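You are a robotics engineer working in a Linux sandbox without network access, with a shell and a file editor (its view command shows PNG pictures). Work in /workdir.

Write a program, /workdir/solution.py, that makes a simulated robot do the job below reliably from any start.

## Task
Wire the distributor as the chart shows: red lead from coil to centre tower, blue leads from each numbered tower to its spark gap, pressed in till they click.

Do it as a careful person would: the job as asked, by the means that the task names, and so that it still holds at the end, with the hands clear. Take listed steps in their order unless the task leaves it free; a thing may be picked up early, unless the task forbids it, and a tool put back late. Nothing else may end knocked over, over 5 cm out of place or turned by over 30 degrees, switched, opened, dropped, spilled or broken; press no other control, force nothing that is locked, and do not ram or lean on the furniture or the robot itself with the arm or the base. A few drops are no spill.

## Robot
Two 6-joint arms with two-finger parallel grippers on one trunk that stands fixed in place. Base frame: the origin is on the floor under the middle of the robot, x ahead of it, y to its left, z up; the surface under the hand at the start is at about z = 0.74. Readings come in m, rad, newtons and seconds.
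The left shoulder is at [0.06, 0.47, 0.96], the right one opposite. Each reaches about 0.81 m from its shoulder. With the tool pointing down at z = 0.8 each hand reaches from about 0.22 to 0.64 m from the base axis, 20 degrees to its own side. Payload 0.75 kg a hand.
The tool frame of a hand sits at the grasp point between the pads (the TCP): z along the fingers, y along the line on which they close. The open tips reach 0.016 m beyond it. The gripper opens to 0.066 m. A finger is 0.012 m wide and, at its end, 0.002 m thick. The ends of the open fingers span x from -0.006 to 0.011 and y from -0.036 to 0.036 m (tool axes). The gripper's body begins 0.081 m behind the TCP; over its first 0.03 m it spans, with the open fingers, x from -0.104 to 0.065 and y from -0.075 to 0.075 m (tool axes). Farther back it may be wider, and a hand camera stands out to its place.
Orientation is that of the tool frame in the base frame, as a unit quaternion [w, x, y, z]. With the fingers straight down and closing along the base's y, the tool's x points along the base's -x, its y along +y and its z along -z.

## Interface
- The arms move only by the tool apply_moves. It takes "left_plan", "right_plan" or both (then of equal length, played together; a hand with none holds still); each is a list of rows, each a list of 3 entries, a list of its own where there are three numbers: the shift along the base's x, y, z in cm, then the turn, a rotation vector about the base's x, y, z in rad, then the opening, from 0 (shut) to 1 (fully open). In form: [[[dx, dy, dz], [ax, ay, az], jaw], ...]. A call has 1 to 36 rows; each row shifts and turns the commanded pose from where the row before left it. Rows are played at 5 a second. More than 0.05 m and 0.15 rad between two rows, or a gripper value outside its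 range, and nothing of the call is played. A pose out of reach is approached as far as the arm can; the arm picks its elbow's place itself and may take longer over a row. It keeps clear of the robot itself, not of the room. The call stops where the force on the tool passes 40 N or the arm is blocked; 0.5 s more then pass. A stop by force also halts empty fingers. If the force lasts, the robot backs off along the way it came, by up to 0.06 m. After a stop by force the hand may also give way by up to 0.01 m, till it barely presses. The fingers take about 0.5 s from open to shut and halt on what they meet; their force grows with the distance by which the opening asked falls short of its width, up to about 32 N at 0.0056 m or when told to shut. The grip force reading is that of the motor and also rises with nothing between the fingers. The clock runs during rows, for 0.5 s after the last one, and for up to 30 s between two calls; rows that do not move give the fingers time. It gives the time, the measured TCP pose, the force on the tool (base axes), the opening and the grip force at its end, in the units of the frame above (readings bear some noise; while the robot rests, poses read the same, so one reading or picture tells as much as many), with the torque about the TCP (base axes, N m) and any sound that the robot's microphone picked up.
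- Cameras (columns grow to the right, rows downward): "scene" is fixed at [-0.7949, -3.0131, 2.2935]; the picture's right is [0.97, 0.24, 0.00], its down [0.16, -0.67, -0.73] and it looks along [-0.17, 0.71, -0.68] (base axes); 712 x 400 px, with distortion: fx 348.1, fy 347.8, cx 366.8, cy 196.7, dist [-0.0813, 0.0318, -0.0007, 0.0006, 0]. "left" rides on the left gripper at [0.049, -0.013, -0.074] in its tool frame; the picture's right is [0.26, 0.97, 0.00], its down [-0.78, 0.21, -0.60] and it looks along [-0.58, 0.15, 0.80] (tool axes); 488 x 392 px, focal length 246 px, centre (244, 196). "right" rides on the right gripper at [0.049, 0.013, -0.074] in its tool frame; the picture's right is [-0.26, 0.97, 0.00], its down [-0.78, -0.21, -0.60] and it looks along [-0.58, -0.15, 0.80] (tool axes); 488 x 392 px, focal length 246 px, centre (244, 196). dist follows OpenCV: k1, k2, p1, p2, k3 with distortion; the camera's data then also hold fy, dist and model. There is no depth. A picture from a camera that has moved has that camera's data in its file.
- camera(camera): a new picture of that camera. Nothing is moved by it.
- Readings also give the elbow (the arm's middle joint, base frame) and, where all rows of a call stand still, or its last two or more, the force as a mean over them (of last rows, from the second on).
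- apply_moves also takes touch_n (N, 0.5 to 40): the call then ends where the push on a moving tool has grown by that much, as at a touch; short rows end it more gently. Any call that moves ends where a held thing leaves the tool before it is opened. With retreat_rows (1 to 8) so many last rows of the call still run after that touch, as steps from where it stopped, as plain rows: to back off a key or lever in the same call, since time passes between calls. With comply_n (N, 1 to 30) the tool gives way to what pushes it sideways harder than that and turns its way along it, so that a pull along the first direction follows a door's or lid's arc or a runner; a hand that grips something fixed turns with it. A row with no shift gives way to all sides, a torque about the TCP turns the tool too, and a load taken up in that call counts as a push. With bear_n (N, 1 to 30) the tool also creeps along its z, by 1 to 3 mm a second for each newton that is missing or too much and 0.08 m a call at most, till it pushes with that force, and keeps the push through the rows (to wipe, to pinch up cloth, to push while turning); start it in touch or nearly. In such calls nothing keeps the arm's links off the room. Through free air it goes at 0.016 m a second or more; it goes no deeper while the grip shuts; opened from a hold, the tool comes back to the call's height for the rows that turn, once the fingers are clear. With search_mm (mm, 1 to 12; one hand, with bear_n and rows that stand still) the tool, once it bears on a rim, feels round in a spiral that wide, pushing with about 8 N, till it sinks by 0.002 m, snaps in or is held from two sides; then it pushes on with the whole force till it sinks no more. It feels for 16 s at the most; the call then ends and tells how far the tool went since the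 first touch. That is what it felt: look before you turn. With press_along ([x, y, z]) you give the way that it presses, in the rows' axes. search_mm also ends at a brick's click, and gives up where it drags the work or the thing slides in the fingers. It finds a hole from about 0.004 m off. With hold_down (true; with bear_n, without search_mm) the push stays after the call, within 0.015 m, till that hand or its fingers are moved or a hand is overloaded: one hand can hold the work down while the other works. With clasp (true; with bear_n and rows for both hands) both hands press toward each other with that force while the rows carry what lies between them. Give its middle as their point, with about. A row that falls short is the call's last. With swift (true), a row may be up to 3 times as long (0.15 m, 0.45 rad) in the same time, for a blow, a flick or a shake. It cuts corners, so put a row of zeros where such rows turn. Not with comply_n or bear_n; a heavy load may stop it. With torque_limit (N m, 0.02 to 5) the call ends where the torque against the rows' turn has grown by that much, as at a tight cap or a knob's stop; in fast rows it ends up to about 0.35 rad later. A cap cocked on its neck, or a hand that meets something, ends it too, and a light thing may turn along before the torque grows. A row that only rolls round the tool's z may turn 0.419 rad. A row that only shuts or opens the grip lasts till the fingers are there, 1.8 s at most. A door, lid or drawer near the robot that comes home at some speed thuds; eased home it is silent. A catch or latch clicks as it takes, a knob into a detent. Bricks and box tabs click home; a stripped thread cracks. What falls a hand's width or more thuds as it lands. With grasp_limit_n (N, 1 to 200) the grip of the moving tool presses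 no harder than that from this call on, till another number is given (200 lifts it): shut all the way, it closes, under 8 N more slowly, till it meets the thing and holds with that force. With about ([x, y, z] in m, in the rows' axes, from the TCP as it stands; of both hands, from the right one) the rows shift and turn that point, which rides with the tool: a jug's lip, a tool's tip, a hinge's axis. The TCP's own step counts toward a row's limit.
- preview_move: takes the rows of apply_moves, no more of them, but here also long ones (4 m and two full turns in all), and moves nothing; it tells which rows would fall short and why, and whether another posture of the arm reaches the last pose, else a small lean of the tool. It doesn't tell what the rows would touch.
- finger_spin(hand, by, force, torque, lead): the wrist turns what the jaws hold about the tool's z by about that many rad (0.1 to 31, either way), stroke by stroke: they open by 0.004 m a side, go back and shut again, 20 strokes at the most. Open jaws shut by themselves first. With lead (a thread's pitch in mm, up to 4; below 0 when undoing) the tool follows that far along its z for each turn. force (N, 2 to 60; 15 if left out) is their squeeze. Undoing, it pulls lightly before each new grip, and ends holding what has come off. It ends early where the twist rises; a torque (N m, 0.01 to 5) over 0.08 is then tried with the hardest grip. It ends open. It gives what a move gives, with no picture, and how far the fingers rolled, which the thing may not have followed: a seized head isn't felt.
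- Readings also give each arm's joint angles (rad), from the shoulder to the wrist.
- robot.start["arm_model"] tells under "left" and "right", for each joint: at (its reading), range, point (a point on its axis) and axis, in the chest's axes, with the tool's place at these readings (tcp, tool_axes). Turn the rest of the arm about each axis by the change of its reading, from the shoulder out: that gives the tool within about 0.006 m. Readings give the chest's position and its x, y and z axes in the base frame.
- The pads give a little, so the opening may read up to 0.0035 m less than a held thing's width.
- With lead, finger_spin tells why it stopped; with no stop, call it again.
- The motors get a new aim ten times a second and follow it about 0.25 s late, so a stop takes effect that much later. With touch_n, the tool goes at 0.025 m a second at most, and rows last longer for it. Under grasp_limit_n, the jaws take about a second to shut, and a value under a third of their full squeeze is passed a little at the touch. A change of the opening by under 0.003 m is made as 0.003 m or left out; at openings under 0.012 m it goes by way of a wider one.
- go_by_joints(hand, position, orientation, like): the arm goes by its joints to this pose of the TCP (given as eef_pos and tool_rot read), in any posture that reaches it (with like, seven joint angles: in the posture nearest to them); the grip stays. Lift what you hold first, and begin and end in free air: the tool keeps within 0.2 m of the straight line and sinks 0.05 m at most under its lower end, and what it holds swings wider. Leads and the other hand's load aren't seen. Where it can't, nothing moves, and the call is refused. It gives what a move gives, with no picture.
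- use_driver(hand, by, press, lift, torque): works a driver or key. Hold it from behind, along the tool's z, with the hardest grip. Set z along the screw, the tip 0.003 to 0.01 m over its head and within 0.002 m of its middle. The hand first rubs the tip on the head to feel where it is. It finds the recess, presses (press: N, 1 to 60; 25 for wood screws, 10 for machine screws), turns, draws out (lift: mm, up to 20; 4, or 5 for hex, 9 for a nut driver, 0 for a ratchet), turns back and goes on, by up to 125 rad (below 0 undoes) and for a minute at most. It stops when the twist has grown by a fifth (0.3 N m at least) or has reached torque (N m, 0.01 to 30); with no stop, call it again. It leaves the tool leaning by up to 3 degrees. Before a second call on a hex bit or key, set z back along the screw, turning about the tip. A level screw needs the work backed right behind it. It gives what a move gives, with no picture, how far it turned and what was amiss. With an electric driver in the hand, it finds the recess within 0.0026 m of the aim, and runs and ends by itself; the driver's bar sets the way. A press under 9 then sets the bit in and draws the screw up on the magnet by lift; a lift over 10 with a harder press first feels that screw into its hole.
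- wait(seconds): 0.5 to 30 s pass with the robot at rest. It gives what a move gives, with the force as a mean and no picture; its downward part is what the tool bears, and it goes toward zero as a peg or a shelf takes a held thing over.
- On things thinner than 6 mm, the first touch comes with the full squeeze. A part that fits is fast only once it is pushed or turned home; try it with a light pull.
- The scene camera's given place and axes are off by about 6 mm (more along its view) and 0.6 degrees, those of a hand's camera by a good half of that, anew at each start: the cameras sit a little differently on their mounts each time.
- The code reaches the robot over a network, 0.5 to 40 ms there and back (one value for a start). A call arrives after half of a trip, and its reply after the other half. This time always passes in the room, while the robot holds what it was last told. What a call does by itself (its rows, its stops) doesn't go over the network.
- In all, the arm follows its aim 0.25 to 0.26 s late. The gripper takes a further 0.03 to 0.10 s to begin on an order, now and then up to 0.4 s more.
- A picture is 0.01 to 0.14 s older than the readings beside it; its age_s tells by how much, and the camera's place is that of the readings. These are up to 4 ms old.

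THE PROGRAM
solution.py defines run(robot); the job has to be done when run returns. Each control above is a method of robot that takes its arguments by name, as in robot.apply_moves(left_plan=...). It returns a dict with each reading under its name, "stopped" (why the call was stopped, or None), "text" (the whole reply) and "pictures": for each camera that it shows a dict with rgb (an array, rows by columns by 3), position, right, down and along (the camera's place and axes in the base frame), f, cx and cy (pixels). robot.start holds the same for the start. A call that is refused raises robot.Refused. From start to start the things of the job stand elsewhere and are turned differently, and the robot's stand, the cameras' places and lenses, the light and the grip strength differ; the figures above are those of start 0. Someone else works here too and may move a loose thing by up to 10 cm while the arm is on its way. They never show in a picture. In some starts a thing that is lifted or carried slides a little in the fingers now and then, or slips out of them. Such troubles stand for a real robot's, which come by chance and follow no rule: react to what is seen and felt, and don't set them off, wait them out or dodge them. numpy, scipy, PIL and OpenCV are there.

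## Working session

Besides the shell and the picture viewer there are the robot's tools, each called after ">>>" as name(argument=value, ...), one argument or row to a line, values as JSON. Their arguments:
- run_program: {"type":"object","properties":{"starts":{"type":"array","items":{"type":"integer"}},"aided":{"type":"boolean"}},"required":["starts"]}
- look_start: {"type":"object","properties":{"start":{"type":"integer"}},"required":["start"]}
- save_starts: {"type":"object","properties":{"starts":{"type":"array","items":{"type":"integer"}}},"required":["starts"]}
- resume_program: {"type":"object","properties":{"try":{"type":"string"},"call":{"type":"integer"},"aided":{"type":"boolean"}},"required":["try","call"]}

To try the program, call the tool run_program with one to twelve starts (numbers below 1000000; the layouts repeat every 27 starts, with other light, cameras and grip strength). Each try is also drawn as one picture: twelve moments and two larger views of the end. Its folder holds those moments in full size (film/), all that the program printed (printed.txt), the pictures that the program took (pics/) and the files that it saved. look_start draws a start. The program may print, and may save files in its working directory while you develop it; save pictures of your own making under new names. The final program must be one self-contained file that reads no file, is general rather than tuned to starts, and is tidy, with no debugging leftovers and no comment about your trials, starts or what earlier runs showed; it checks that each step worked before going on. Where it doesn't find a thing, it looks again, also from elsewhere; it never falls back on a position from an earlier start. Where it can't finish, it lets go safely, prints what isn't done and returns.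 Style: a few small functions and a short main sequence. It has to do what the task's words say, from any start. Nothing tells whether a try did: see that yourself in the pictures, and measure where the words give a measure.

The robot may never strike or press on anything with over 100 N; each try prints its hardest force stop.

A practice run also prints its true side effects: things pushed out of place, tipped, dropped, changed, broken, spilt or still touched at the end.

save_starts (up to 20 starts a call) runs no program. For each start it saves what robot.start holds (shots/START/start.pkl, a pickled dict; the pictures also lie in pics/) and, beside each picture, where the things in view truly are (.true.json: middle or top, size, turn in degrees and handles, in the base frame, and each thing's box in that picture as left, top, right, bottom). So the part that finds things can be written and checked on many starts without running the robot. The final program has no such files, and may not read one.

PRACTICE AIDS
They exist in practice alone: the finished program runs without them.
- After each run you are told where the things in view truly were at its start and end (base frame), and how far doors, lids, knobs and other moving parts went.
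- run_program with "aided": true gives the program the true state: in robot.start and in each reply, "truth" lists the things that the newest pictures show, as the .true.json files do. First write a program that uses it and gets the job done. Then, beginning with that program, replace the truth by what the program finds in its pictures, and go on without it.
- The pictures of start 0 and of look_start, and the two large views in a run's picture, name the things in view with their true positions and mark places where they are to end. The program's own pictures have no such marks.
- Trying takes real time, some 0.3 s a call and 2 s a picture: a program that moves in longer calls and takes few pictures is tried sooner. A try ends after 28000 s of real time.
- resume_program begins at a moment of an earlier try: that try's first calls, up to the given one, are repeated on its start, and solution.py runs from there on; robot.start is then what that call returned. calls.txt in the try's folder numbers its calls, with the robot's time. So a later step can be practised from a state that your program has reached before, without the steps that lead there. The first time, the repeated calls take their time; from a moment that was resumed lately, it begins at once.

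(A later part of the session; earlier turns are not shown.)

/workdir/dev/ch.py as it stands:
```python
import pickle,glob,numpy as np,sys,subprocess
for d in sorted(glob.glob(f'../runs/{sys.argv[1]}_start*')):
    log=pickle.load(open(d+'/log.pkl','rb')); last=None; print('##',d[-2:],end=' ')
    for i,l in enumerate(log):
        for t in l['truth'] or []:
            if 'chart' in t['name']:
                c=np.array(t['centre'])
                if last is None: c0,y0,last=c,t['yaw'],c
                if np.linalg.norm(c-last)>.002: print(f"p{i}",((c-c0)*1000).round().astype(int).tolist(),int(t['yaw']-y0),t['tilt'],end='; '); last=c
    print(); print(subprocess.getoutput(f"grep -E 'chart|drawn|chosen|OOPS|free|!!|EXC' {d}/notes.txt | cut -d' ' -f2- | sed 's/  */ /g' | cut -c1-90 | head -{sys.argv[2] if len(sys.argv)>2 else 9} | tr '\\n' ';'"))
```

>>> run_program(
  starts=[10,37,91,19,46,73],
  aided=true,
)

```text
start 10: the program ran to its end; ended at 153 s after 71 calls; force stops 0; side effects: none; picture: runs/038_start10/film.png
truly, at the start (base frame, m): red ignition lead middle [0.394, 0.331, 0.744]; lead boot middle [0.313, 0.385, 0.748], turned -128.0 degrees; lead boot middle [0.286, 0.35, 0.748], turned -127.0 degrees; blue ignition lead middle [0.515, 0.425, 0.745]; lead boot middle [0.397, 0.461, 0.748], turned -99.0 degrees; lead boot middle [0.392, 0.421, 0.749], turned -95.0 degrees; blue ignition lead middle [0.416, -0.067, 0.744]; lead boot middle [0.292, -0.049, 0.748], turned -84.0 degrees; lead boot middle [0.296, -0.093, 0.748], turned -84.0 degrees; blue ignition lead middle [0.514, -0.227, 0.744]; lead boot middle [0.392, -0.202, 0.748], turned -91.0 degrees; lead boot middle [0.391, -0.246, 0.748], turned -91.0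 degrees; blue ignition lead middle [0.506, -0.315, 0.744]; lead boot middle [0.383, -0.296, 0.748], turned -89.0 degrees; lead boot middle [0.384, -0.34, 0.748], turned -89.0 degrees; wiring chart middle [0.674, 0.231, 0.874], turned -98.0 degrees
truly, at the end (base frame, m): red ignition lead middle [0.394, 0.331, 0.744]; lead boot middle [0.313, 0.385, 0.748], turned -128.0 degrees; lead boot middle [0.286, 0.35, 0.748], turned -127.0 degrees; blue ignition lead middle [0.537, 0.519, 0.745]; lead boot middle [0.517, 0.659, 0.748], turned -160.0 degrees; lead boot middle [0.404, 0.553, 0.748], turned -117.0 degrees; blue ignition lead middle [0.416, -0.067, 0.744]; lead boot middle [0.292, -0.049, 0.748], turned -84.0 degrees; lead boot middle [0.296, -0.093, 0.748], turned -84.0 degrees; blue ignition lead middle [0.514, -0.227, 0.744]; lead boot middle [0.392, -0.202, 0.748], turned -91.0 degrees; lead boot middle [0.391, -0.246, 0.748], turned -91.0 degrees; blue ignition lead middle [0.506, -0.315, 0.744]; lead boot middle [0.383, -0.296, 0.748], turned -89.0 degrees; lead boot middle [0.384, -0.34, 0.748], turned -89.0 degrees; wiring chart middle [0.713, 0.213, 0.873], turned -114.0 degrees

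start 37: the program ran to its end; ended at 236 s after 104 calls; force stops 0; side effects: wj lead b is still touched; picture: runs/038_start37/film.png
truly, at the start (base frame, m): red ignition lead middle [0.394, 0.331, 0.744]; lead boot middle [0.313, 0.385, 0.748], turned -128.0 degrees; lead boot middle [0.286, 0.35, 0.748], turned -127.0 degrees; blue ignition lead middle [0.515, 0.425, 0.745]; lead boot middle [0.397, 0.461, 0.748], turned -99.0 degrees; lead boot middle [0.392, 0.421, 0.749], turned -95.0 degrees; blue ignition lead middle [0.416, -0.067, 0.744]; lead boot middle [0.292, -0.049, 0.748], turned -84.0 degrees; lead boot middle [0.296, -0.093, 0.748], turned -84.0 degrees; blue ignition lead middle [0.514, -0.227, 0.744]; lead boot middle [0.392, -0.202, 0.748], turned -91.0 degrees; lead boot middle [0.391, -0.246, 0.748], turned -91.0 degrees; blue ignition lead middle [0.506, -0.315, 0.744]; lead boot middle [0.383, -0.296, 0.748], turned -89.0 degrees; lead boot middle [0.384, -0.34, 0.748], turned -89.0 degrees; wiring chart middle [0.674, 0.231, 0.874], turned -98.0 degrees
truly, at the end (base frame, m): red ignition lead middle [0.394, 0.331, 0.744]; lead boot middle [0.313, 0.385, 0.748], turned -128.0 degrees; lead boot middle [0.286, 0.35, 0.748], turned -127.0 degrees; blue ignition lead middle [0.391, 0.357, 1.031]; lead boot middle [0.382, 0.366, 0.881], turned 156.0 degrees; lead boot middle [0.319, 0.378, 0.966], turned 177.0 degrees; blue ignition lead middle [0.416, -0.067, 0.744]; lead boot middle [0.292, -0.049, 0.748], turned -84.0 degrees; lead boot middle [0.296, -0.093, 0.748], turned -84.0 degrees; blue ignition lead middle [0.514, -0.227, 0.744]; lead boot middle [0.392, -0.202, 0.748], turned -91.0 degrees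; lead boot middle [0.391, -0.246, 0.748], turned -91.0 degrees; blue ignition lead middle [0.506, -0.315, 0.744]; lead boot middle [0.383, -0.296, 0.748], turned -89.0 degrees; lead boot middle [0.384, -0.34, 0.748], turned -89.0 degrees; wiring chart middle [0.682, 0.232, 0.873], turned -103.0 degrees

start 91: the program ran to its end; ended at 234 s after 106 calls; force stops 0; side effects: wj lead b is still touched; picture: runs/038_start91/film.png
truly, at the start (base frame, m): red ignition lead middle [0.394, 0.331, 0.744]; lead boot middle [0.313, 0.385, 0.748], turned -128.0 degrees; lead boot middle [0.286, 0.35, 0.748], turned -127.0 degrees; blue ignition lead middle [0.515, 0.425, 0.745]; lead boot middle [0.397, 0.461, 0.748], turned -99.0 degrees; lead boot middle [0.392, 0.421, 0.749], turned -95.0 degrees; blue ignition lead middle [0.416, -0.067, 0.744]; lead boot middle [0.292, -0.049, 0.748], turned -84.0 degrees; lead boot middle [0.296, -0.093, 0.748], turned -84.0 degrees; blue ignition lead middle [0.514, -0.227, 0.744]; lead boot middle [0.392, -0.202, 0.748], turned -91.0 degrees; lead boot middle [0.391, -0.246, 0.748], turned -91.0 degrees; blue ignition lead middle [0.506, -0.315, 0.744]; lead boot middle [0.383, -0.296, 0.748], turned -89.0 degrees; lead boot middle [0.384, -0.34, 0.748], turned -89.0 degrees; wiring chart middle [0.674, 0.231, 0.874], turned -98.0 degrees
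truly, at the end (base frame, m): red ignition lead middle [0.394, 0.331, 0.744]; lead boot middle [0.313, 0.385, 0.748], turned -128.0 degrees; lead boot middle [0.286, 0.35, 0.748], turned -127.0 degrees; blue ignition lead middle [0.386, 0.342, 1.029]; lead boot middle [0.377, 0.354, 0.879], turned 154.0 degrees; lead boot middle [0.317, 0.377, 0.965], turned 176.0 degrees; blue ignition lead middle [0.416, -0.067, 0.744]; lead boot middle [0.292, -0.049, 0.748], turned -84.0 degrees; lead boot middle [0.296, -0.093, 0.748], turned -84.0 degrees; blue ignition lead middle [0.514, -0.227, 0.744]; lead boot middle [0.392, -0.202, 0.748], turned -91.0 degrees; lead boot middle [0.391, -0.246, 0.748], turned -91.0 degrees; blue ignition lead middle [0.506, -0.315, 0.744]; lead boot middle [0.383, -0.296, 0.748], turned -89.0 degrees; lead boot middle [0.384, -0.34, 0.748], turned -89.0 degrees; wiring chart middle [0.687, 0.231, 0.873], turned -105.0 degrees

start 19: the program ran to its end; ended at 172 s after 81 calls; force stops 0; side effects: none; picture: runs/038_start19/film.png
truly, at the start (base frame, m): red ignition lead middle [0.381, 0.114, 0.745]; lead boot middle [0.292, 0.13, 0.748], turned -109.0 degrees; lead boot middle [0.277, 0.088, 0.748], turned -107.0 degrees; blue ignition lead middle [0.489, 0.247, 0.747]; lead boot middle [0.404, 0.336, 0.749], turned -126.0 degrees; lead boot middle [0.376, 0.301, 0.749], turned -125.0 degrees; blue ignition lead middle [0.536, -0.348, 0.747]; lead boot middle [0.43, -0.289, 0.748], turned -111.0 degrees; lead boot middle [0.431, -0.291, 0.765], turned -128.0 degrees; blue ignition lead middle [0.486, -0.389, 0.746]; lead boot middle [0.362, -0.376, 0.748], turned -85.0 degrees; lead boot middle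 [0.367, -0.431, 0.748], turned -81.0 degrees; blue ignition lead middle [0.498, -0.467, 0.744]; lead boot middle [0.378, -0.499, 0.748], turned -65.0 degrees; lead boot middle [0.396, -0.539, 0.748], turned -65.0 degrees; wiring chart middle [0.664, 0.006, 0.874], turned -86.0 degrees
truly, at the end (base frame, m): red ignition lead middle [0.381, 0.114, 0.745]; lead boot middle [0.292, 0.13, 0.748], turned -109.0 degrees; lead boot middle [0.277, 0.088, 0.748], turned -107.0 degrees; blue ignition lead middle [0.482, 0.38, 0.749]; lead boot middle [0.474, 0.49, 0.749], turned -167.0 degrees; lead boot middle [0.44, 0.507, 0.749], turned -160.0 degrees; blue ignition lead middle [0.536, -0.348, 0.747]; blue ignition lead middle [0.486, -0.389, 0.746]; blue ignition lead middle [0.498, -0.467, 0.744]; wiring chart middle [0.615, 0.091, 0.879], turned -87.0 degrees

start 46: the program ran to its end; ended at 159 s after 75 calls; force stops 0; side effects: none; picture: runs/038_start46/film.png
truly, at the start (base frame, m): red ignition lead middle [0.381, 0.114, 0.745]; lead boot middle [0.292, 0.13, 0.748], turned -109.0 degrees; lead boot middle [0.277, 0.088, 0.748], turned -107.0 degrees; blue ignition lead middle [0.489, 0.247, 0.747]; lead boot middle [0.404, 0.336, 0.749], turned -126.0 degrees; lead boot middle [0.376, 0.301, 0.749], turned -125.0 degrees; blue ignition lead middle [0.536, -0.348, 0.747]; lead boot middle [0.43, -0.289, 0.748], turned -111.0 degrees; lead boot middle [0.431, -0.291, 0.765], turned -128.0 degrees; blue ignition lead middle [0.486, -0.389, 0.746]; lead boot middle [0.362, -0.376, 0.748], turned -85.0 degrees; lead boot middle [0.367, -0.431, 0.748], turned -81.0 degrees; blue ignition lead middle [0.498, -0.467,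 0.744]; lead boot middle [0.378, -0.499, 0.748], turned -65.0 degrees; lead boot middle [0.396, -0.539, 0.748], turned -65.0 degrees; wiring chart middle [0.664, 0.006, 0.874], turned -86.0 degrees
truly, at the end (base frame, m): blue ignition lead middle [0.572, 0.276, 0.747]; lead boot middle [0.501, 0.372, 0.749], turned -136.0 degrees; lead boot middle [0.48, 0.362, 0.749], turned -139.0 degrees; blue ignition lead middle [0.536, -0.348, 0.747]; blue ignition lead middle [0.486, -0.389, 0.746]; blue ignition lead middle [0.498, -0.467, 0.744]; wiring chart middle [0.694, -0.007, 0.874], turned -98.0 degrees

start 73: the program ran to its end; ended at 236 s after 117 calls; force stops 0; side effects: wj lead a on the floor; wj lead b on the floor; picture: runs/038_start73/film.png
truly, at the start (base frame, m): red ignition lead middle [0.381, 0.114, 0.745]; lead boot middle [0.292, 0.13, 0.748], turned -109.0 degrees; lead boot middle [0.277, 0.088, 0.748], turned -107.0 degrees; blue ignition lead middle [0.489, 0.247, 0.747]; lead boot middle [0.404, 0.336, 0.749], turned -126.0 degrees; lead boot middle [0.376, 0.301, 0.749], turned -125.0 degrees; blue ignition lead middle [0.536, -0.348, 0.747]; lead boot middle [0.43, -0.289, 0.748], turned -111.0 degrees; lead boot middle [0.431, -0.291, 0.765], turned -128.0 degrees; blue ignition lead middle [0.486, -0.389, 0.746]; lead boot middle [0.362, -0.376, 0.748], turned -85.0 degrees; lead boot middle [0.367, -0.431, 0.748], turned -81.0 degrees; blue ignition lead middle [0.498, -0.467, 0.744]; lead boot middle [0.378, -0.499, 0.748], turned -65.0 degrees; lead boot middle [0.396, -0.539, 0.748], turned -65.0 degrees; wiring chart middle [0.664, 0.006, 0.874], turned -86.0 degrees
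truly, at the end (base frame, m): red ignition lead middle [0.381, 0.114, 0.745]; lead boot middle [0.292, 0.13, 0.748], turned -109.0 degrees; lead boot middle [0.277, 0.088, 0.748], turned -107.0 degrees; blue ignition lead middle [0.356, 0.634, 0.566]; lead boot middle [0.379, 0.601, 0.452], turned 16.0 degrees; blue ignition lead middle [0.536, -0.348, 0.747]; lead boot middle [0.43, -0.289, 0.748], turned -111.0 degrees; lead boot middle [0.431, -0.291, 0.765], turned -128.0 degrees; blue ignition lead middle [0.486, -0.389, 0.746]; lead boot middle [0.362, -0.376, 0.748], turned -85.0 degrees; lead boot middle [0.367, -0.431, 0.748], turned -81.0 degrees; blue ignition lead middle [0.498, -0.467, 0.744]; lead boot middle [0.378, -0.499, 0.748], turned -65.0 degrees; lead boot middle [0.396, -0.539, 0.748], turned -65.0 degrees
```

```bash
cd /workdir/dev && python ch.py 038 45 | sed 's/p[0-9]* drawn //g; s/p[0-9]* chart //g'
```

```text
## 10 
p12 chosen blue [0.396 0.42 0.747] 38;legs [2 1];24 6.30 11.80 24.10;10 3 14;p16 !! False (stopped in row 10 (right hand): the held thing left the tool; the commanded ;p16 OOPS the left arm did not get through its move (stopped in row 10 fetch/unpin/tug/go/m;
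## 19 
p12 chosen blue [0.371 0.304 0.747] 38;legs [2 1];10 0.00 4.00 23.70;10 6 24;25 7 24;40 6 24;55 10 24;70 11 24;85 16 24;85 13 25;100 20 24;100 19 24;p16 !! False (stopped in row 4 (right hand): the arm was blocked; the commanded pose is no;p16 OOPS the left arm did not get through its move (stopped in row 4 fetch/unpin/tug/go/mo;
## 37 p18 [8, 1, -1] -5 0; 
p10 chosen blue [0.391 0.417 0.747] 38;legs [2 1];22 6.30 8.70 19.10;10 2 17;25 0 14;40 0 14;55 1 14;70 0 14;85 0 14;p17 chosen blue [0.392 0.527 0.747] 38;p23 free [ 4. 64. -87.] [0.05 0.21 0.98];
## 46 
p12 chosen blue [0.372 0.304 0.746] 38;legs [2 1];12 0.00 3.70 32.90;10 6 32;25 7 33;40 7 32;55 10 33;70 12 33;85 19 33;p16 !! False (stopped in row 2 (left hand): the held thing left the tool; the commanded po;p16 OOPS the left arm did not get through its move (stopped in row 2 fetch/unpin/tug/comma;
## 73 
p12 chosen blue [0.371 0.301 0.747] 38;legs [2 1];12 0.00 4.10 26.00;10 5 27;25 7 27;40 5 26;55 12 25;70 13 27;85 19 26;85 16 26;85 19 26;85 12 26;100 13 26;115 13 26;130 19 26;130 16 26;130 1 26;p19 chosen blue [0.36 0.461 0.748] 38;p23 !! False (heard: thud stopped in row 11 (left hand): the held thing left the tool; the;p23 OOPS the left arm did not get through its move (stopped in row 11 free_boot/travel/fol;
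## 91 p19 [13, 0, -1] -7 0; 
p11 chosen blue [0.396 0.42 0.747] 38;legs [2 1];26 6.30 10.60 19.60;10 1 18;25 0 12;40 -1 12;55 0 11;70 0 11;85 0 11;p18 chosen blue [0.397 0.541 0.747] 38;p24 free [ 19. 62. -83.] [0.08 0.2 0.98];
```

```bash
cd /workdir && wc -l src/*.py && cat src/g_grip.py
```

```text
    71 src/a_head.py
    98 src/b_view.py
   137 src/c_board.py
   175 src/d_boot.py
   227 src/e_arm.py
   242 src/f_bench.py
   474 src/g_grip.py
   217 src/h_plug.py
   308 src/i_main.py
  1949 total

# ---------------------------------------------------------------- holding a boot

TILT = 38 * DEG        # the fingers slant toward the pin, so that the camera sees it and the hand clears the posts
TILTS = np.array([22, 30, 38]) * DEG
BENDS = np.arange(-50, 51) * DEG
GRIP_AT = 0.032        # from the pin's tip
LOOP_AT = 0.225        # how far a lying blue lead reaches from its pins


def grip_pose(boot, toward, tilt, depth=None):
    """The tool pose that takes a boot from a given side; the boot's axis passes depth beyond the TCP."""
    depth = depth or 0.008 + 0.003 * ramp(boot.axis[2], 0.7, 0.4)
    toward = unit(toward - (toward @ boot.axis) * boot.axis)
    z = np.cos(tilt) * toward - np.sin(tilt) * boot.axis
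    x = -np.cos(tilt) * boot.axis - np.sin(tilt) * toward
    return boot.at(GRIP_AT) - depth * z, np.c_[x, np.cross(z, x), z]


def carried(boot, point, axes):
    return Boot(point + axes @ boot.tip, axes @ boot.axis, boot.colour, boot.tail @ axes.T)


def in_tool(boot, point, axes):
    return Boot((boot.tip - point) @ axes, boot.axis @ axes, boot.colour, boot.tail @ axes)


def carry_pose(held, tip, axis, toward):
    """The tool pose that gives the held boot this place and axis, with the hand looking toward a direction."""
    forward = unit(np.cross(EY, held.axis))
    forward *= np.sign(forward[2])
    axes = np.c_[toward, np.cross(axis, toward), axis] @ np.c_[forward, np.cross(held.axis, forward), held.axis].T
    return tip - axes @ held.tip, axes


def upright_pose(held, tip, heading):
    return carry_pose(held, tip, EZ, level(heading))


def refind(view, boot, spread, belief, least=0.45, others=()):
    """Finds a boot again near where it is expected, without taking one of the others for it."""
    sight = unit(boot.at(0.027) - view.eye)
    across = unit(np.cross(boot.axis, sight))
    count = int(spread / 0.002)
    middles = grid(boot.at(0.027), (across * 0.002, count), (np.cross(sight, across) * 0.002, count), (sight * 0.008, 1))
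    guesses = best_boots(view, middles, fan(boot.axis, sight, 5 * DEG, 3 + count // 4), 0.08, 3)
    guesses = [Boot(guess.tip, guess.axis, boot.colour) for guess in guesses] + [boot]
    fits = [guess.fitted([view], belief) for guess in guesses]
    fits = [fit for fit in fits if fit.agree >= least and not any(fit.overlaps(other, view.eye) for other in others)]
    if not fits:
        raise Trouble("the boot is not where it was expected")
    return max(fits, key=lambda fit: fit.agree - np.linalg.norm(fit.at(0.027) - boot.at(0.027)) * 5)


def measure_held(arm, view, pin_free=True):
    """Where the boot sits in the fingers now. A pull on the cable can pivot it there, which only a free pin shows."""
    if not arm.has_boot():
        raise Trouble("there is no boot between the fingers")
    point, axes = arm.seen_pose(view)
    last, fits = carried(arm.held, point, axes), []
    for swing in np.array([0, -15, 15, -30, 30] if pin_free else [0]) * DEG:
        before = last.moved(np.r_[0, 0, 0, swing * axes[:, 1]])

        def belief(boot):
            return np.r_[(boot.at(GRIP_AT) - point) @ axes[:, 1] / 0.003, (boot.at(0.027) - before.at(0.027)) / 0.003,
                         (boot.axis - before.axis) @ axes / ([0.1, 0.03, 0.1] if swing else 0.03)]

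        with suppress(Trouble):
            fits.append(refind(view, before, 0.012, belief, least=0.25))
    if not fits:
        raise Trouble("the boot in the fingers can't be made out")
    boot = max(fits, key=lambda fit: fit.agree - 0.6 * np.linalg.norm(fit.axis - last.axis))
    if np.linalg.norm(boot.axis - last.axis) > .09: note('pivot', round(np.arcsin(-boot.axis @ axes[:, 2]) / DEG), boot.agree, fits[0].agree)
    arm.held = in_tool(boot, point, axes)
    return boot


def shut_on(arm, boot, pose):
    """Shuts the fingers on a boot that lies between them, and checks the grip."""
    arm.grip(0)
    arm.held, arm.taken_at = in_tool(boot, *pose), arm.pose()
    arm.held.tip[1] = 0
    measure_held(arm, arm.look())
    grip = arm.held.at(GRIP_AT)
    note('held', (grip / MM).round(1), arm.held.axis, arm.width / MM)
    if grip[2] > 0.0175 or abs((grip - 0.01 * EZ) @ arm.held.axis) > 0.007:
        raise Trouble("the boot sits badly in the fingers")


# ---------------------------------------------------------------- boots that lie on the table

def lying(boot):
    return [boot.axis[2] / 0.08, (boot.at(0.027)[2] - TABLE - 0.008) / 0.006]


def clutter(view, boot):
    """How much lies across the boot or where the fingers have to go."""
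    maps, across = colour_maps(view), unit(np.cross(EZ, boot.axis))
    beside = [grid(boot.at(0.028) + 0.0145 * side * across, (boot.axis * 0.003, 4), (across * 0.002, 1)) for side in (1, -1)]
    upon = grid(boot.at(0.025), (boot.axis * 0.002, 10))
    return (sum(sample(maps, view.project(spots)[None])[0][:, [0, 2, 3]].max(axis=1).mean() for spots in beside)
            + 3 * sample(maps, view.project(upon)[None])[0][:, 2:].max(axis=1).mean())


def blue_beside(bench, view, boot):
    """How much blue cable lies on and round a boot; the board's plate is blue too, and left out."""
    spots = grid(boot.at(0.027), (boot.axis * 0.003, 10), (unit(np.cross(EZ, boot.axis)) * 0.003, 4))
    return (sample(colour_maps(view), view.project(spots)[None])[0][:, 3] * (bench.clearances(spots) > 0.015)).mean()


def cable_fan(view, boot):
    """For each of BENDS, how much cable lies on a line that leaves the boot at that angle."""
    lines = [boot.at(0.054) + np.outer(np.arange(0.01, 0.15, 0.004), level(bearing(boot.axis) + angle)) for angle in BENDS]
    cable = sample(colour_maps(view), view.project(np.array(lines) * [1, 1, 0] + (TABLE + 0.004) * EZ))
    return np.convolve(cable[..., 2 if boot.colour == "red" else 3].sum(axis=1), [1, 2, 1], "same")


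def lying_boots_in(bench, view, centre):
    for guess in best_boots(view, grid(centre, (EX * 0.003, 80), (EY * 0.003, 90)), fan(EX, EZ, 10 * DEG, 18), 0.2, 10):
        boot = guess.fitted([view], lying, (3, 2, 2))
        if boot.agree > 0.5 and bench.clearances(boot.at(0.027)[None])[0] > 0:
            boot.clutter, boot.cable = clutter(view, boot), cable_fan(view, boot)
            boot.tangled = boot.colour == "red" and blue_beside(bench, view, boot) > 0.05
            yield boot


def boots_on_table(bench, arm, x=0.22):
    """Looks over the table on this arm's side and before the board."""
    boots, distinct = [], []
    arm.opening = FULL_OPENING
    for offset in (0.46, 0.31, 0.14):
        y = np.clip(bench.board.origin[1] + offset * arm.side, -0.52, 0.52)
        bench.travel(arm, *bench.nearly(arm, np.array([x, y, 1.02]), tool_axes(0, 4 * DEG)), 2)
        boots += lying_boots_in(bench, arm.look(), np.array([x + 0.15, y, TABLE + 0.009]))
    for boot in sorted(boots, key=lambda b: -b.agree):
        same = [other for other in distinct if np.linalg.norm(boot.at(0.027) - other.at(0.027)) < 0.013]
        if same:
            same[0].cable = np.maximum(same[0].cable, boot.cable)
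        else:
            distinct.append(boot)
    return distinct


Lie = namedtuple("Lie", "fellow side bend untidy crossed")    # side of the fellow boot and bend of the lead are positive to the left


def how_they_lie(boots):
    """Pairs the boots by their places; gives for each how its lead lies."""
    def mismatch(pair):
        a, b = pair
        gap = b.tip - a.tip
        return abs(np.linalg.norm(gap) - 0.044) / 0.02 + abs(gap @ unit(a.axis + b.axis)) / 0.015 + np.linalg.norm(a.axis - b.axis) / 0.2

    def leg(boot):
        return boot.at(np.arange(0, 0.21, 0.01)[:, None])

    lies = {}
    for a, b in sorted(combinations(boots, 2), key=mismatch):
        if a.colour == b.colour and a not in lies and b not in lies and np.linalg.norm(a.tip - b.tip) < 0.12:
            crossed = any(cdist((leg(a) + leg(b)) / 2, leg(other)).min() < 0.02 for other in boots if other not in (a, b))
            for one, other in ((a, b), (b, a)):
                side = np.sign(np.cross(one.axis, other.at(0.04) - one.at(0.04))[2])
                lies[one] = Lie(other, side, BENDS[(a.cable + b.cable).argmax()], min(mismatch((a, b)), 4), crossed)
    return {boot: lies.get(boot, Lie(None, 0, 0, 4, True)) for boot in boots}


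def table_grip(boot, tilt):
    """The grip on a lying boot that brings the fingertips just down to the table."""
    return grip_pose(boot, -EZ, tilt, 0.016 + 0.006 * np.tan(abs(tilt)) - 0.0075 / np.cos(tilt))


def pick_up(bench, arm, boot, tilt, others):
    """Takes hold of a boot on the table; the fingers go down midway between it and its neighbours."""
    gap = min([np.linalg.norm(other.at(s) - boot.at(GRIP_AT)) for other in others if other is not boot
               for s in (0.015, 0.025, 0.035)] + [0.03])
    point, axes = table_grip(boot, tilt)
    arm.opening = 0.05
    bench.travel(arm, *bench.nearly(arm, point + 0.15 * EZ, axes), 2)
    for height, spread, arm.opening in ((0.07, 0.016, 0.05), (0.025, 0.008, max(gap - 0.002, 0.021))):
        arm.go(point + height * EZ, axes, 1, 0.004)
        boot = refind(arm.look(), boot, spread, lying)
        point, axes = table_grip(boot, tilt)
    arm.go(point + 0.012 * EZ, axes, 0.5, 0.0015)
    arm.shift(point - arm.pose()[0])
    shut_on(arm, boot, (point, axes))


def draped(bench, boot):
    """Whether a lying boot's lead may reach onto the board."""
    return bench.clearances(np.array([boot.at(s) for s in np.arange(0, 0.2, 0.02)]) + 0.035 * EZ).min() < 0.02


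def lift_lead(bench, arm, boot):
    """Draws the lead out from under what may lie on it, unless it could catch on a post, and lifts it."""
    point, axes = arm.pose()
    if not draped(bench, boot):
        point = point - np.clip(point[0] - 0.27, 0, 0.08) * level(bearing(boot.axis))
        arm.go(*bench.nearly(arm, point + 0.025 * EZ, axes), 0.6, 0.02)
    arm.go(*bench.nearly(arm, point + 0.05 * EZ, axes), 0.6, 0.02)
    bench.travel(arm, *bench.easiest(arm, [(abs(x - 0.33) * 20, (np.array([x, point[1], 0.98]), axes))
                                           for x in np.arange(0.2, 0.5, 0.02)])[1], 1.2)


def put_down(bench, arm):
    """Lays the held lead on the freest part of the table on this arm's side; set down steeply, its legs don't cross."""
    def crowding(tip):
        mine = grid(tip + [0.1, 0.035 * bench.side, 0], (EX * 0.025, 4), (EY * 0.0175, 2 if bench.side else 4))
        gaps = [np.linalg.norm(mine - boot.at(s), axis=1).min() for boot in bench.lying for s in np.arange(0, 0.22, 0.02)]
        aside = (mine[:, 1] - bench.board.origin[1]) * arm.side
        return (5 * ramp(min(gaps, default=1), 0.04, 0) + 0.3 * sum(gap < 0.015 for gap in gaps) + abs(tip[0] - 0.26) * 10
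                + aside.min() + 30 * ramp(aside.min(), 0.2, 0.16) + 1000 * max(aside.max() + 0.08 - TABLE_EDGES[1], 0))

    tips = [np.array([x, y, TABLE + 0.013]) for x in (0.22, 0.26, 0.3, 0.34) for y in np.arange(0, 0.57, 0.02) * arm.side
            if x > bench.board.origin[0] - TABLE_EDGES[0] + 0.01]
    _, (point, axes), tip = bench.easiest(arm, [(crowding(tip), carry_pose(arm.held, tip, EX, -EZ), tip) for tip in tips])
    slopes = [(-slope / 20, turn(-EY * slope * DEG)) for slope in range(0, 76, 15)]
    for height in (0.2, 0.06):
        above = tip + [0, -0.015 * bench.side, height]
        bench.travel(arm, *bench.easiest(arm, [(cost, carry_pose(arm.held, above, spin[:, 0], -spin[:, 2])) for cost, spin in slopes])[1], 1.2)
    arm.go(*bench.nearly(arm, point + 0.015 * EZ, axes), 1, 0.008)
    arm.go(point, axes, 0.7, 0.02)
    bench.choice = "boot", arm.place(arm.held.tip)
    arm.release(0.03)
    arm.go(*bench.nearly(arm, point + 0.12 * EZ, axes), 1, 0.03)


# ---------------------------------------------------------------- a lead that is caught under the chart

def pinned(bench, arm, boot):
    """Whether a lying boot's lead reaches the chart and its two legs vanish there."""
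    along, loop = unit(bench.chart[1] - bench.chart[0]), boot.at(LOOP_AT) * [1, 1, 0] + (TABLE + 0.004) * EZ
    offset = loop - bench.chart[:2].mean(axis=0)
    if (boot.colour == "red" or abs(offset @ along) > 0.245 or np.cross(offset, along)[2] < -0.045
            or not bench.aim_at(arm, loop, bearing(boot.axis), 0, 0.3)):
        return False
    view = arm.look()
    patches = cv2.connectedComponents(np.uint8(cable_map(view, "blue") > 0.4))[1]
    arc = view.project(loop - 0.055 * np.array(fan(level(bearing(boot.axis)), EZ, DEG, 75)))
    met = patches[tuple(np.clip(arc, 0, view.size - 1).astype(int).T[::-1])]
    legs = met[(met > 0) & (np.diff(met, prepend=0) != 0)]
    note('chart legs', legs)
    return len(legs) == len(set(legs)) > 1


@contextmanager
def chart_held(bench, arm):
    """Holds the chart by its edge. Fingers that have to come at a slant would turn it, so they shut only till it jams."""
    foot, top = bench.chart[[1, 2] if arm is bench.left else [0, 3]]
    inward, down = unit(bench.chart[0] - bench.chart[1]) * arm.side, unit(foot - top)
    point, square = foot - 0.125 * down + 0.02 * inward - 0.012 * EX, np.c_[down, np.cross(inward, down), inward] @ turn(EY * 0.2)
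    slant, axes = min(((slant, turn(EZ * slant * arm.side) @ square) for slant in np.arange(6, 38, 2) * DEG),
                      key=lambda way: arm.solve(point + 0.002 * EX, way[1]) is None)
    bench.watcher, arm.opening = arm, FULL_OPENING
    bench.travel(arm, point - 0.08 * inward - 0.01 * EX, axes)
    try:
        arm.go(point, axes, 0.6)
        for opening in np.arange(0.028, 0, -0.0031) if slant > 15 * DEG else [0]:
            arm.grip(opening)
            if arm.squeeze > 18:
                break
        note('chart', round(slant / DEG), opening / MM, arm.width / MM, arm.squeeze)
        if arm.width < 0.0015:
            raise Trouble("the fingers missed the chart")
        yield
    finally:
        arm.grip(FULL_OPENING)
        arm.go(point - 0.08 * axes[:, 2], axes, 1, 0.03)
    bench.dismiss_watcher()


def tug(arm, point, axes, way):
    """Pulls ever harder, rocking up and down, till what held the lead gives way; tells how far it has come."""
    distance, most = 0.01, 0
    for rise in (0, 0.04) * 10:
        arm.go(point + distance * way + rise * EZ, axes, 0.4, 1)
        arm.command([], rest=5)
        pull = -arm.force @ way
        note('drawn', round(distance / MM), round(pull), round(arm.reply['right_grip_force']))
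        if pull < 0.5 * most - 2 or pull < 6 and distance > 0.08:
            return distance
        distance, most = distance + 0.015 * (pull < 15), max(most, pull)
    return 0


def unpin(bench, arm, boot):
    """Draws a lead sideways out from under the chart by its outer boot, while the other hand holds the chart."""
    along = unit(bench.chart[1] - bench.chart[0])
    way = unit(along * arm.side + 0.4 * np.cross(EZ, along))
    pick_up(bench, arm, boot, TILTS[0], bench.lying)
    (point, axes), loop = arm.pose(), arm.place(arm.held.at(LOOP_AT))
    spins = [turn(EZ * share * wrap(bearing(way) - bearing(point - loop))) for share in (0, 1 / 3, 2 / 3, 1)]
    arc = [(loop + spin @ (point - loop) + 0.01 * EZ, spin @ axes) for spin in spins]
    with chart_held(bench, bench.other(arm)):
        try:
            for pose in arc:
                arm.go(*pose, 0.6, 0.03)
            gained = tug(arm, *arc[-1], way)
            for point, axes in arc[:0:-1]:
                arm.go(point + gained * way, axes, 0.6, 0.03)
        finally:
            arm.release(0.03)
    arm.go(*bench.nearly(arm, arm.pose()[0] + 0.12 * EZ, axes), 1, 0.03)


# ---------------------------------------------------------------- boots that hang or lean anywhere

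def loose_boots_in(bench, view, centre, radius, colour, known):
    """What one view shows of boots near a point, other than those known."""
    ahead = level(bearing(centre - view.eye))
    sight, across, count = unit(centre - view.eye), np.cross(EZ, ahead), int(radius / 0.003)
    middles = grid(centre, (sight * 0.025, count // 9), (across * 0.003, count), (np.cross(sight, across) * 0.003, count))
    middles = middles[(np.linalg.norm(middles - centre, axis=1) < radius) & (middles[:, 2] > TABLE - 0.01)]
    axes = [unit(axis + slant * sight) for axis in fan(across, sight, 9 * DEG, 20) for slant in (0, -0.8)]
    guesses = [guess for guess in best_boots(view, middles, axes, 0.1, 24)
               if guess.colour == colour and not any(guess.overlaps(boot, view.eye) for boot in known)]
    boots = []
    for guess in guesses[:8]:
        boot = guess.fitted([view], lambda b: (b.axis - guess.axis) / 0.4)
        boot.score, boot.eye, boot.pixel = likeness(view, boot), view.eye, view.project(boot.at(0.03))
        boots.append(boot)
    return [boot for boot in boots if boot.score > 0.6]


def triangulated(first, second):
    """The boot in space that fits two sightings best, scored by them and by how well they agree."""
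    def misses(step):
        boot = first.moved(step)
        return np.concatenate([np.cross(unit(seen.at(s) - seen.eye), boot.at(s) - seen.eye) / 0.007
                               for seen in (first, second) for s in (0.002, 0.052)] + [step[3:] * 0.2])

    fit = least_squares(misses, np.zeros(6), x_scale=[0.01] * 3 + [0.3] * 3, max_nfev=20)
    boot = first.moved(fit.x)
    boot.score = first.score + second.score - np.linalg.norm(fit.fun)
    return boot


def locate(bench, views, centre, radius, colour, known):
    """Takes one view after another till two of them agree on a loose boot; else gives a plain single sighting, or None."""
    def merit(boot):
        witnesses = sum(boot.overlaps(other, other.eye) and boot.axis @ other.axis > 0.6 for other in seen)
        return boot.score + 0.4 * max(witnesses - 2, 0)

    def best(boots, least):
        boots = [boot for boot in boots if merit(boot) > least and np.linalg.norm(boot.at(0.027) - centre) < radius
                 and bench.room(boot.at(0.027)[None], 0) > 0
                 and all(np.linalg.norm(boot.at(0.027) - other.at(0.027)) > 0.012 for other in known)]
        return max(boots, key=lambda boot: merit(boot) - 4 * np.linalg.norm(boot.at(0.027) - centre), default=None)

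    taken, seen, pairs, boot = [], [], [], None
    for view in views:
        new = loose_boots_in(bench, view, centre, radius, colour, known)
        for a, b in product(seen, new):
            if np.linalg.norm(a.pixel - b.pixel) < 2.5:    # what keeps its place in the picture is background
                a.score = b.score = -9
        pairs += [triangulated(a, b) for a, b in product(seen, new) if unit(a.tip - a.eye) @ unit(b.tip - b.eye) < 0.97]
        taken, seen = taken + [view], seen + new
        note('seen', [(round(b.score, 2), round(b.agree, 2)) for b in new], 'pairs', sorted([round(b.score, 2) for b in pairs])[::-1][:3])
        if boot := best(pairs, max(2.6 - 0.2 * len(taken), 1.6)):
            boot.tail = trace_cable(boot, taken)
            break
    return boot or best(seen, 1.3)


def find_loose(bench, arm, centre, radius, colour, heading):
    """Looks for a loose boot near a point; one found from afar is looked at again from nearby."""
    def views():
        for veer, pitch in ((20, 48), (-20, 48), (0, 15), (55, 45), (-55, 45)):
            if bench.aim_at(arm, centre, heading + veer * DEG, pitch * DEG - (radius > 0.15) * 0.4, 0.12 + np.clip(radius, 0.07, 0.2)):
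                yield bench.close_look(arm)

    bench.use(arm)
    boot = locate(bench, views(), centre, radius, colour, bench.seated() + bench.lying)
    if boot and radius > 0.15:
        return find_loose(bench, arm, boot.at(0.027), 0.07, colour, heading) or boot
    return boot


def usual_grip(tilt=TILT):
    """A boot as it is meant to sit in the fingers, in the tool's frame."""
    upright = Boot(np.zeros(3), EZ)
    return in_tool(upright, *grip_pose(upright, EX, tilt, 0.01))


def usual_free_boot(held, colour, side):
    """Where the free boot of a lead without kinks hangs, in the tool's frame; side is 1 for left of the hand."""
    aside, drop = (0.045, 0.03) if colour == "red" else (0.058, 0.08)
    return Boot(held.tip + aside * side * EY - drop * held.axis, held.axis + 0.2 * side * EY, colour)


def showing_pose(bench, arm, tip, degrees):
    return bench.easiest(arm, [(5 * abs(veer), upright_pose(arm.held, tip, bench.heading(arm, degrees) + veer))
                               for veer in np.arange(-2, 3) * 0.1])[1]


def shown_boot(bench, arm, tip, headings, drop):
    """Turns the upright lead before the other hand's camera; gives a boot that hangs from it, in the tool's frame."""
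    point, axes = upright_pose(arm.held, tip, bench.heading(arm, 55))

    def views():
        for pose in (showing_pose(bench, arm, tip, degrees) for degrees in headings):
            if arm.solve(*pose) is not None:
                bench.travel(arm, *pose)
                view, (now, turned) = bench.other(arm).look(), arm.pose()
                view.eye, view.axes = point + axes @ ((view.eye - now) @ turned), axes @ turned.T @ view.axes
                yield view

    boot = locate(bench, views(), tip - drop * EZ, 0.16 + 0.6 * drop, arm.held.colour, [carried(arm.held, point, axes)])
    return boot and in_tool(boot, point, axes)


def free_boot(bench, arm):
    """How the held lead's other boot hangs, or None. A kinked lead flops over, and is held higher to be seen."""
    measure_held(arm, arm.look())
    watcher = bench.watcher = bench.other(arm)
    tip = min((np.array([x, bench.board.origin[1] + 0.24 * arm.side, 0.94]) for x in (0.32, 0.28, 0.36, 0.4, 0.24)),
              key=lambda tip: round(sum(bench.strain(arm, *showing_pose(bench, arm, tip, degrees), arm.width) for degrees in (55, 95))))
    bench.travel(arm, *showing_pose(bench, arm, tip, 55))
    any(bench.aim_at(watcher, tip - 0.02 * EZ, bench.heading(watcher, 75), 42 * DEG, distance) for distance in (0.28, 0.36))
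    boot = shown_boot(bench, arm, tip, (55, 95, 20), 0) or shown_boot(bench, arm, tip + 0.14 * EZ, (20, 55, 95, 120, 75), 0.17)
    bench.dismiss_watcher()
    U = upright_pose(arm.held, 0 * EZ, 0)[1]; note('free', *([(U @ (boot.at(.027) - arm.held.at(.027)) / MM).round(), (U @ boot.axis).round(2)] if boot else ['unseen']))
    return boot


Grip = namedtuple("Grip", "cost arm toward tilt opening")


def approach_cost(bench, arm, boot, point, axes, opening):
    """How awkward a pose is on the way to a loose boot; a hand that touches the cable pushes the boot away."""
    centres, radii = arm.balls(point, axes, opening)
    gap = (cdist(boot.tip + boot.tail[1:], centres) - radii).min(initial=1)
    return bench.strain(arm, point, axes, opening, 0.009) + 5 * ramp(gap, 0.012, -0.008)


def loose_grip(bench, boot, onward, step=6):
    """The best way to take a loose boot; onward gives for each arm and slant what follows: its cost and heading."""
    best = Grip(200, bench.left, EX, TILT, 0.028)
    for (arm, tilt), (later, heading) in sorted(onward.items(), key=lambda item: item[1]):
        for toward in fan(unit(np.cross(boot.axis, [0.6, 0.8, 0.001])), boot.axis, step * DEG, 180 // step):
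            point, axes = grip_pose(boot, toward, tilt)
            for opening, extra in ((0.028, 0), (0.022, 1.5)):
                cost = later + extra + np.linalg.norm(toward - level(heading)) + 3 * bench.failures(arm.name, toward, 0.3)
                cost += 200 * (axes[2, 2] > 0.1)
                for back, share, most in ((0, 1, 100), (0.028, 0.5, 20), (0.06, 0.3, 20)):
                    if cost < best.cost:
                        cost += share * min(most, approach_cost(bench, arm, boot, point - back * axes[:, 2], axes,
                                                                opening + 0.2 * max(back - 0.028, 0)))
                if cost < best.cost:
                    best = Grip(cost, arm, toward, tilt, opening)
    return best


def take_loose(bench, boot, grip):
    """Closes in on a loose boot by sight and takes it."""
    cost, arm, toward, tilt, opening = grip
    note('take', arm.name[0], (bench.board.local(boot.at(0.027)) / MM).round(), boot.axis.round(2), 'cost', cost, 'h', round(bearing(toward) / DEG), toward[2], round(tilt / DEG), round(opening / MM), (boot.tail[3::4] / MM).round().tolist())
    bench.use(arm)
    bench.choice = arm.name, toward
    for distance, spread, arm.opening in ((0.085, 0.02, 0.055), (0.055, 0.016, 0.04), (0.028, 0.012, opening)):
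        point, axes = grip_pose(boot, toward, tilt)
        pose = bench.nearly(arm, point - distance * axes[:, 2], axes)
        if distance > 0.03 and arm.solve(*pose) is None:
            continue
        bench.travel(arm, *pose, 1.2, 0.12 * distance)
        view, before = bench.close_look(arm), boot
        with suppress(Trouble):
            boot = refind(view, boot, spread, lambda b: np.r_[(b.axis - before.axis) / 0.1, (b.tip - before.tip) / (0.7 * spread)],
                          0.38, bench.seated())
            note('refound', (bench.board.local(boot.at(0.027)) / MM).round(), boot.axis.round(2), boot.agree)
    point, axes = grip_pose(boot, toward, tilt)
    if bench.room(*arm.balls(point, axes, 0.02)) < -0.004:
        raise Trouble("there is no room for the fingers at the loose boot")
    arm.go(*bench.nearly(arm, point + arm.pose()[0] - arm.seen_pose(view)[0], axes, 0.02), 0.5, 0.0025)
    shut_on(arm, boot, (point, axes))
```

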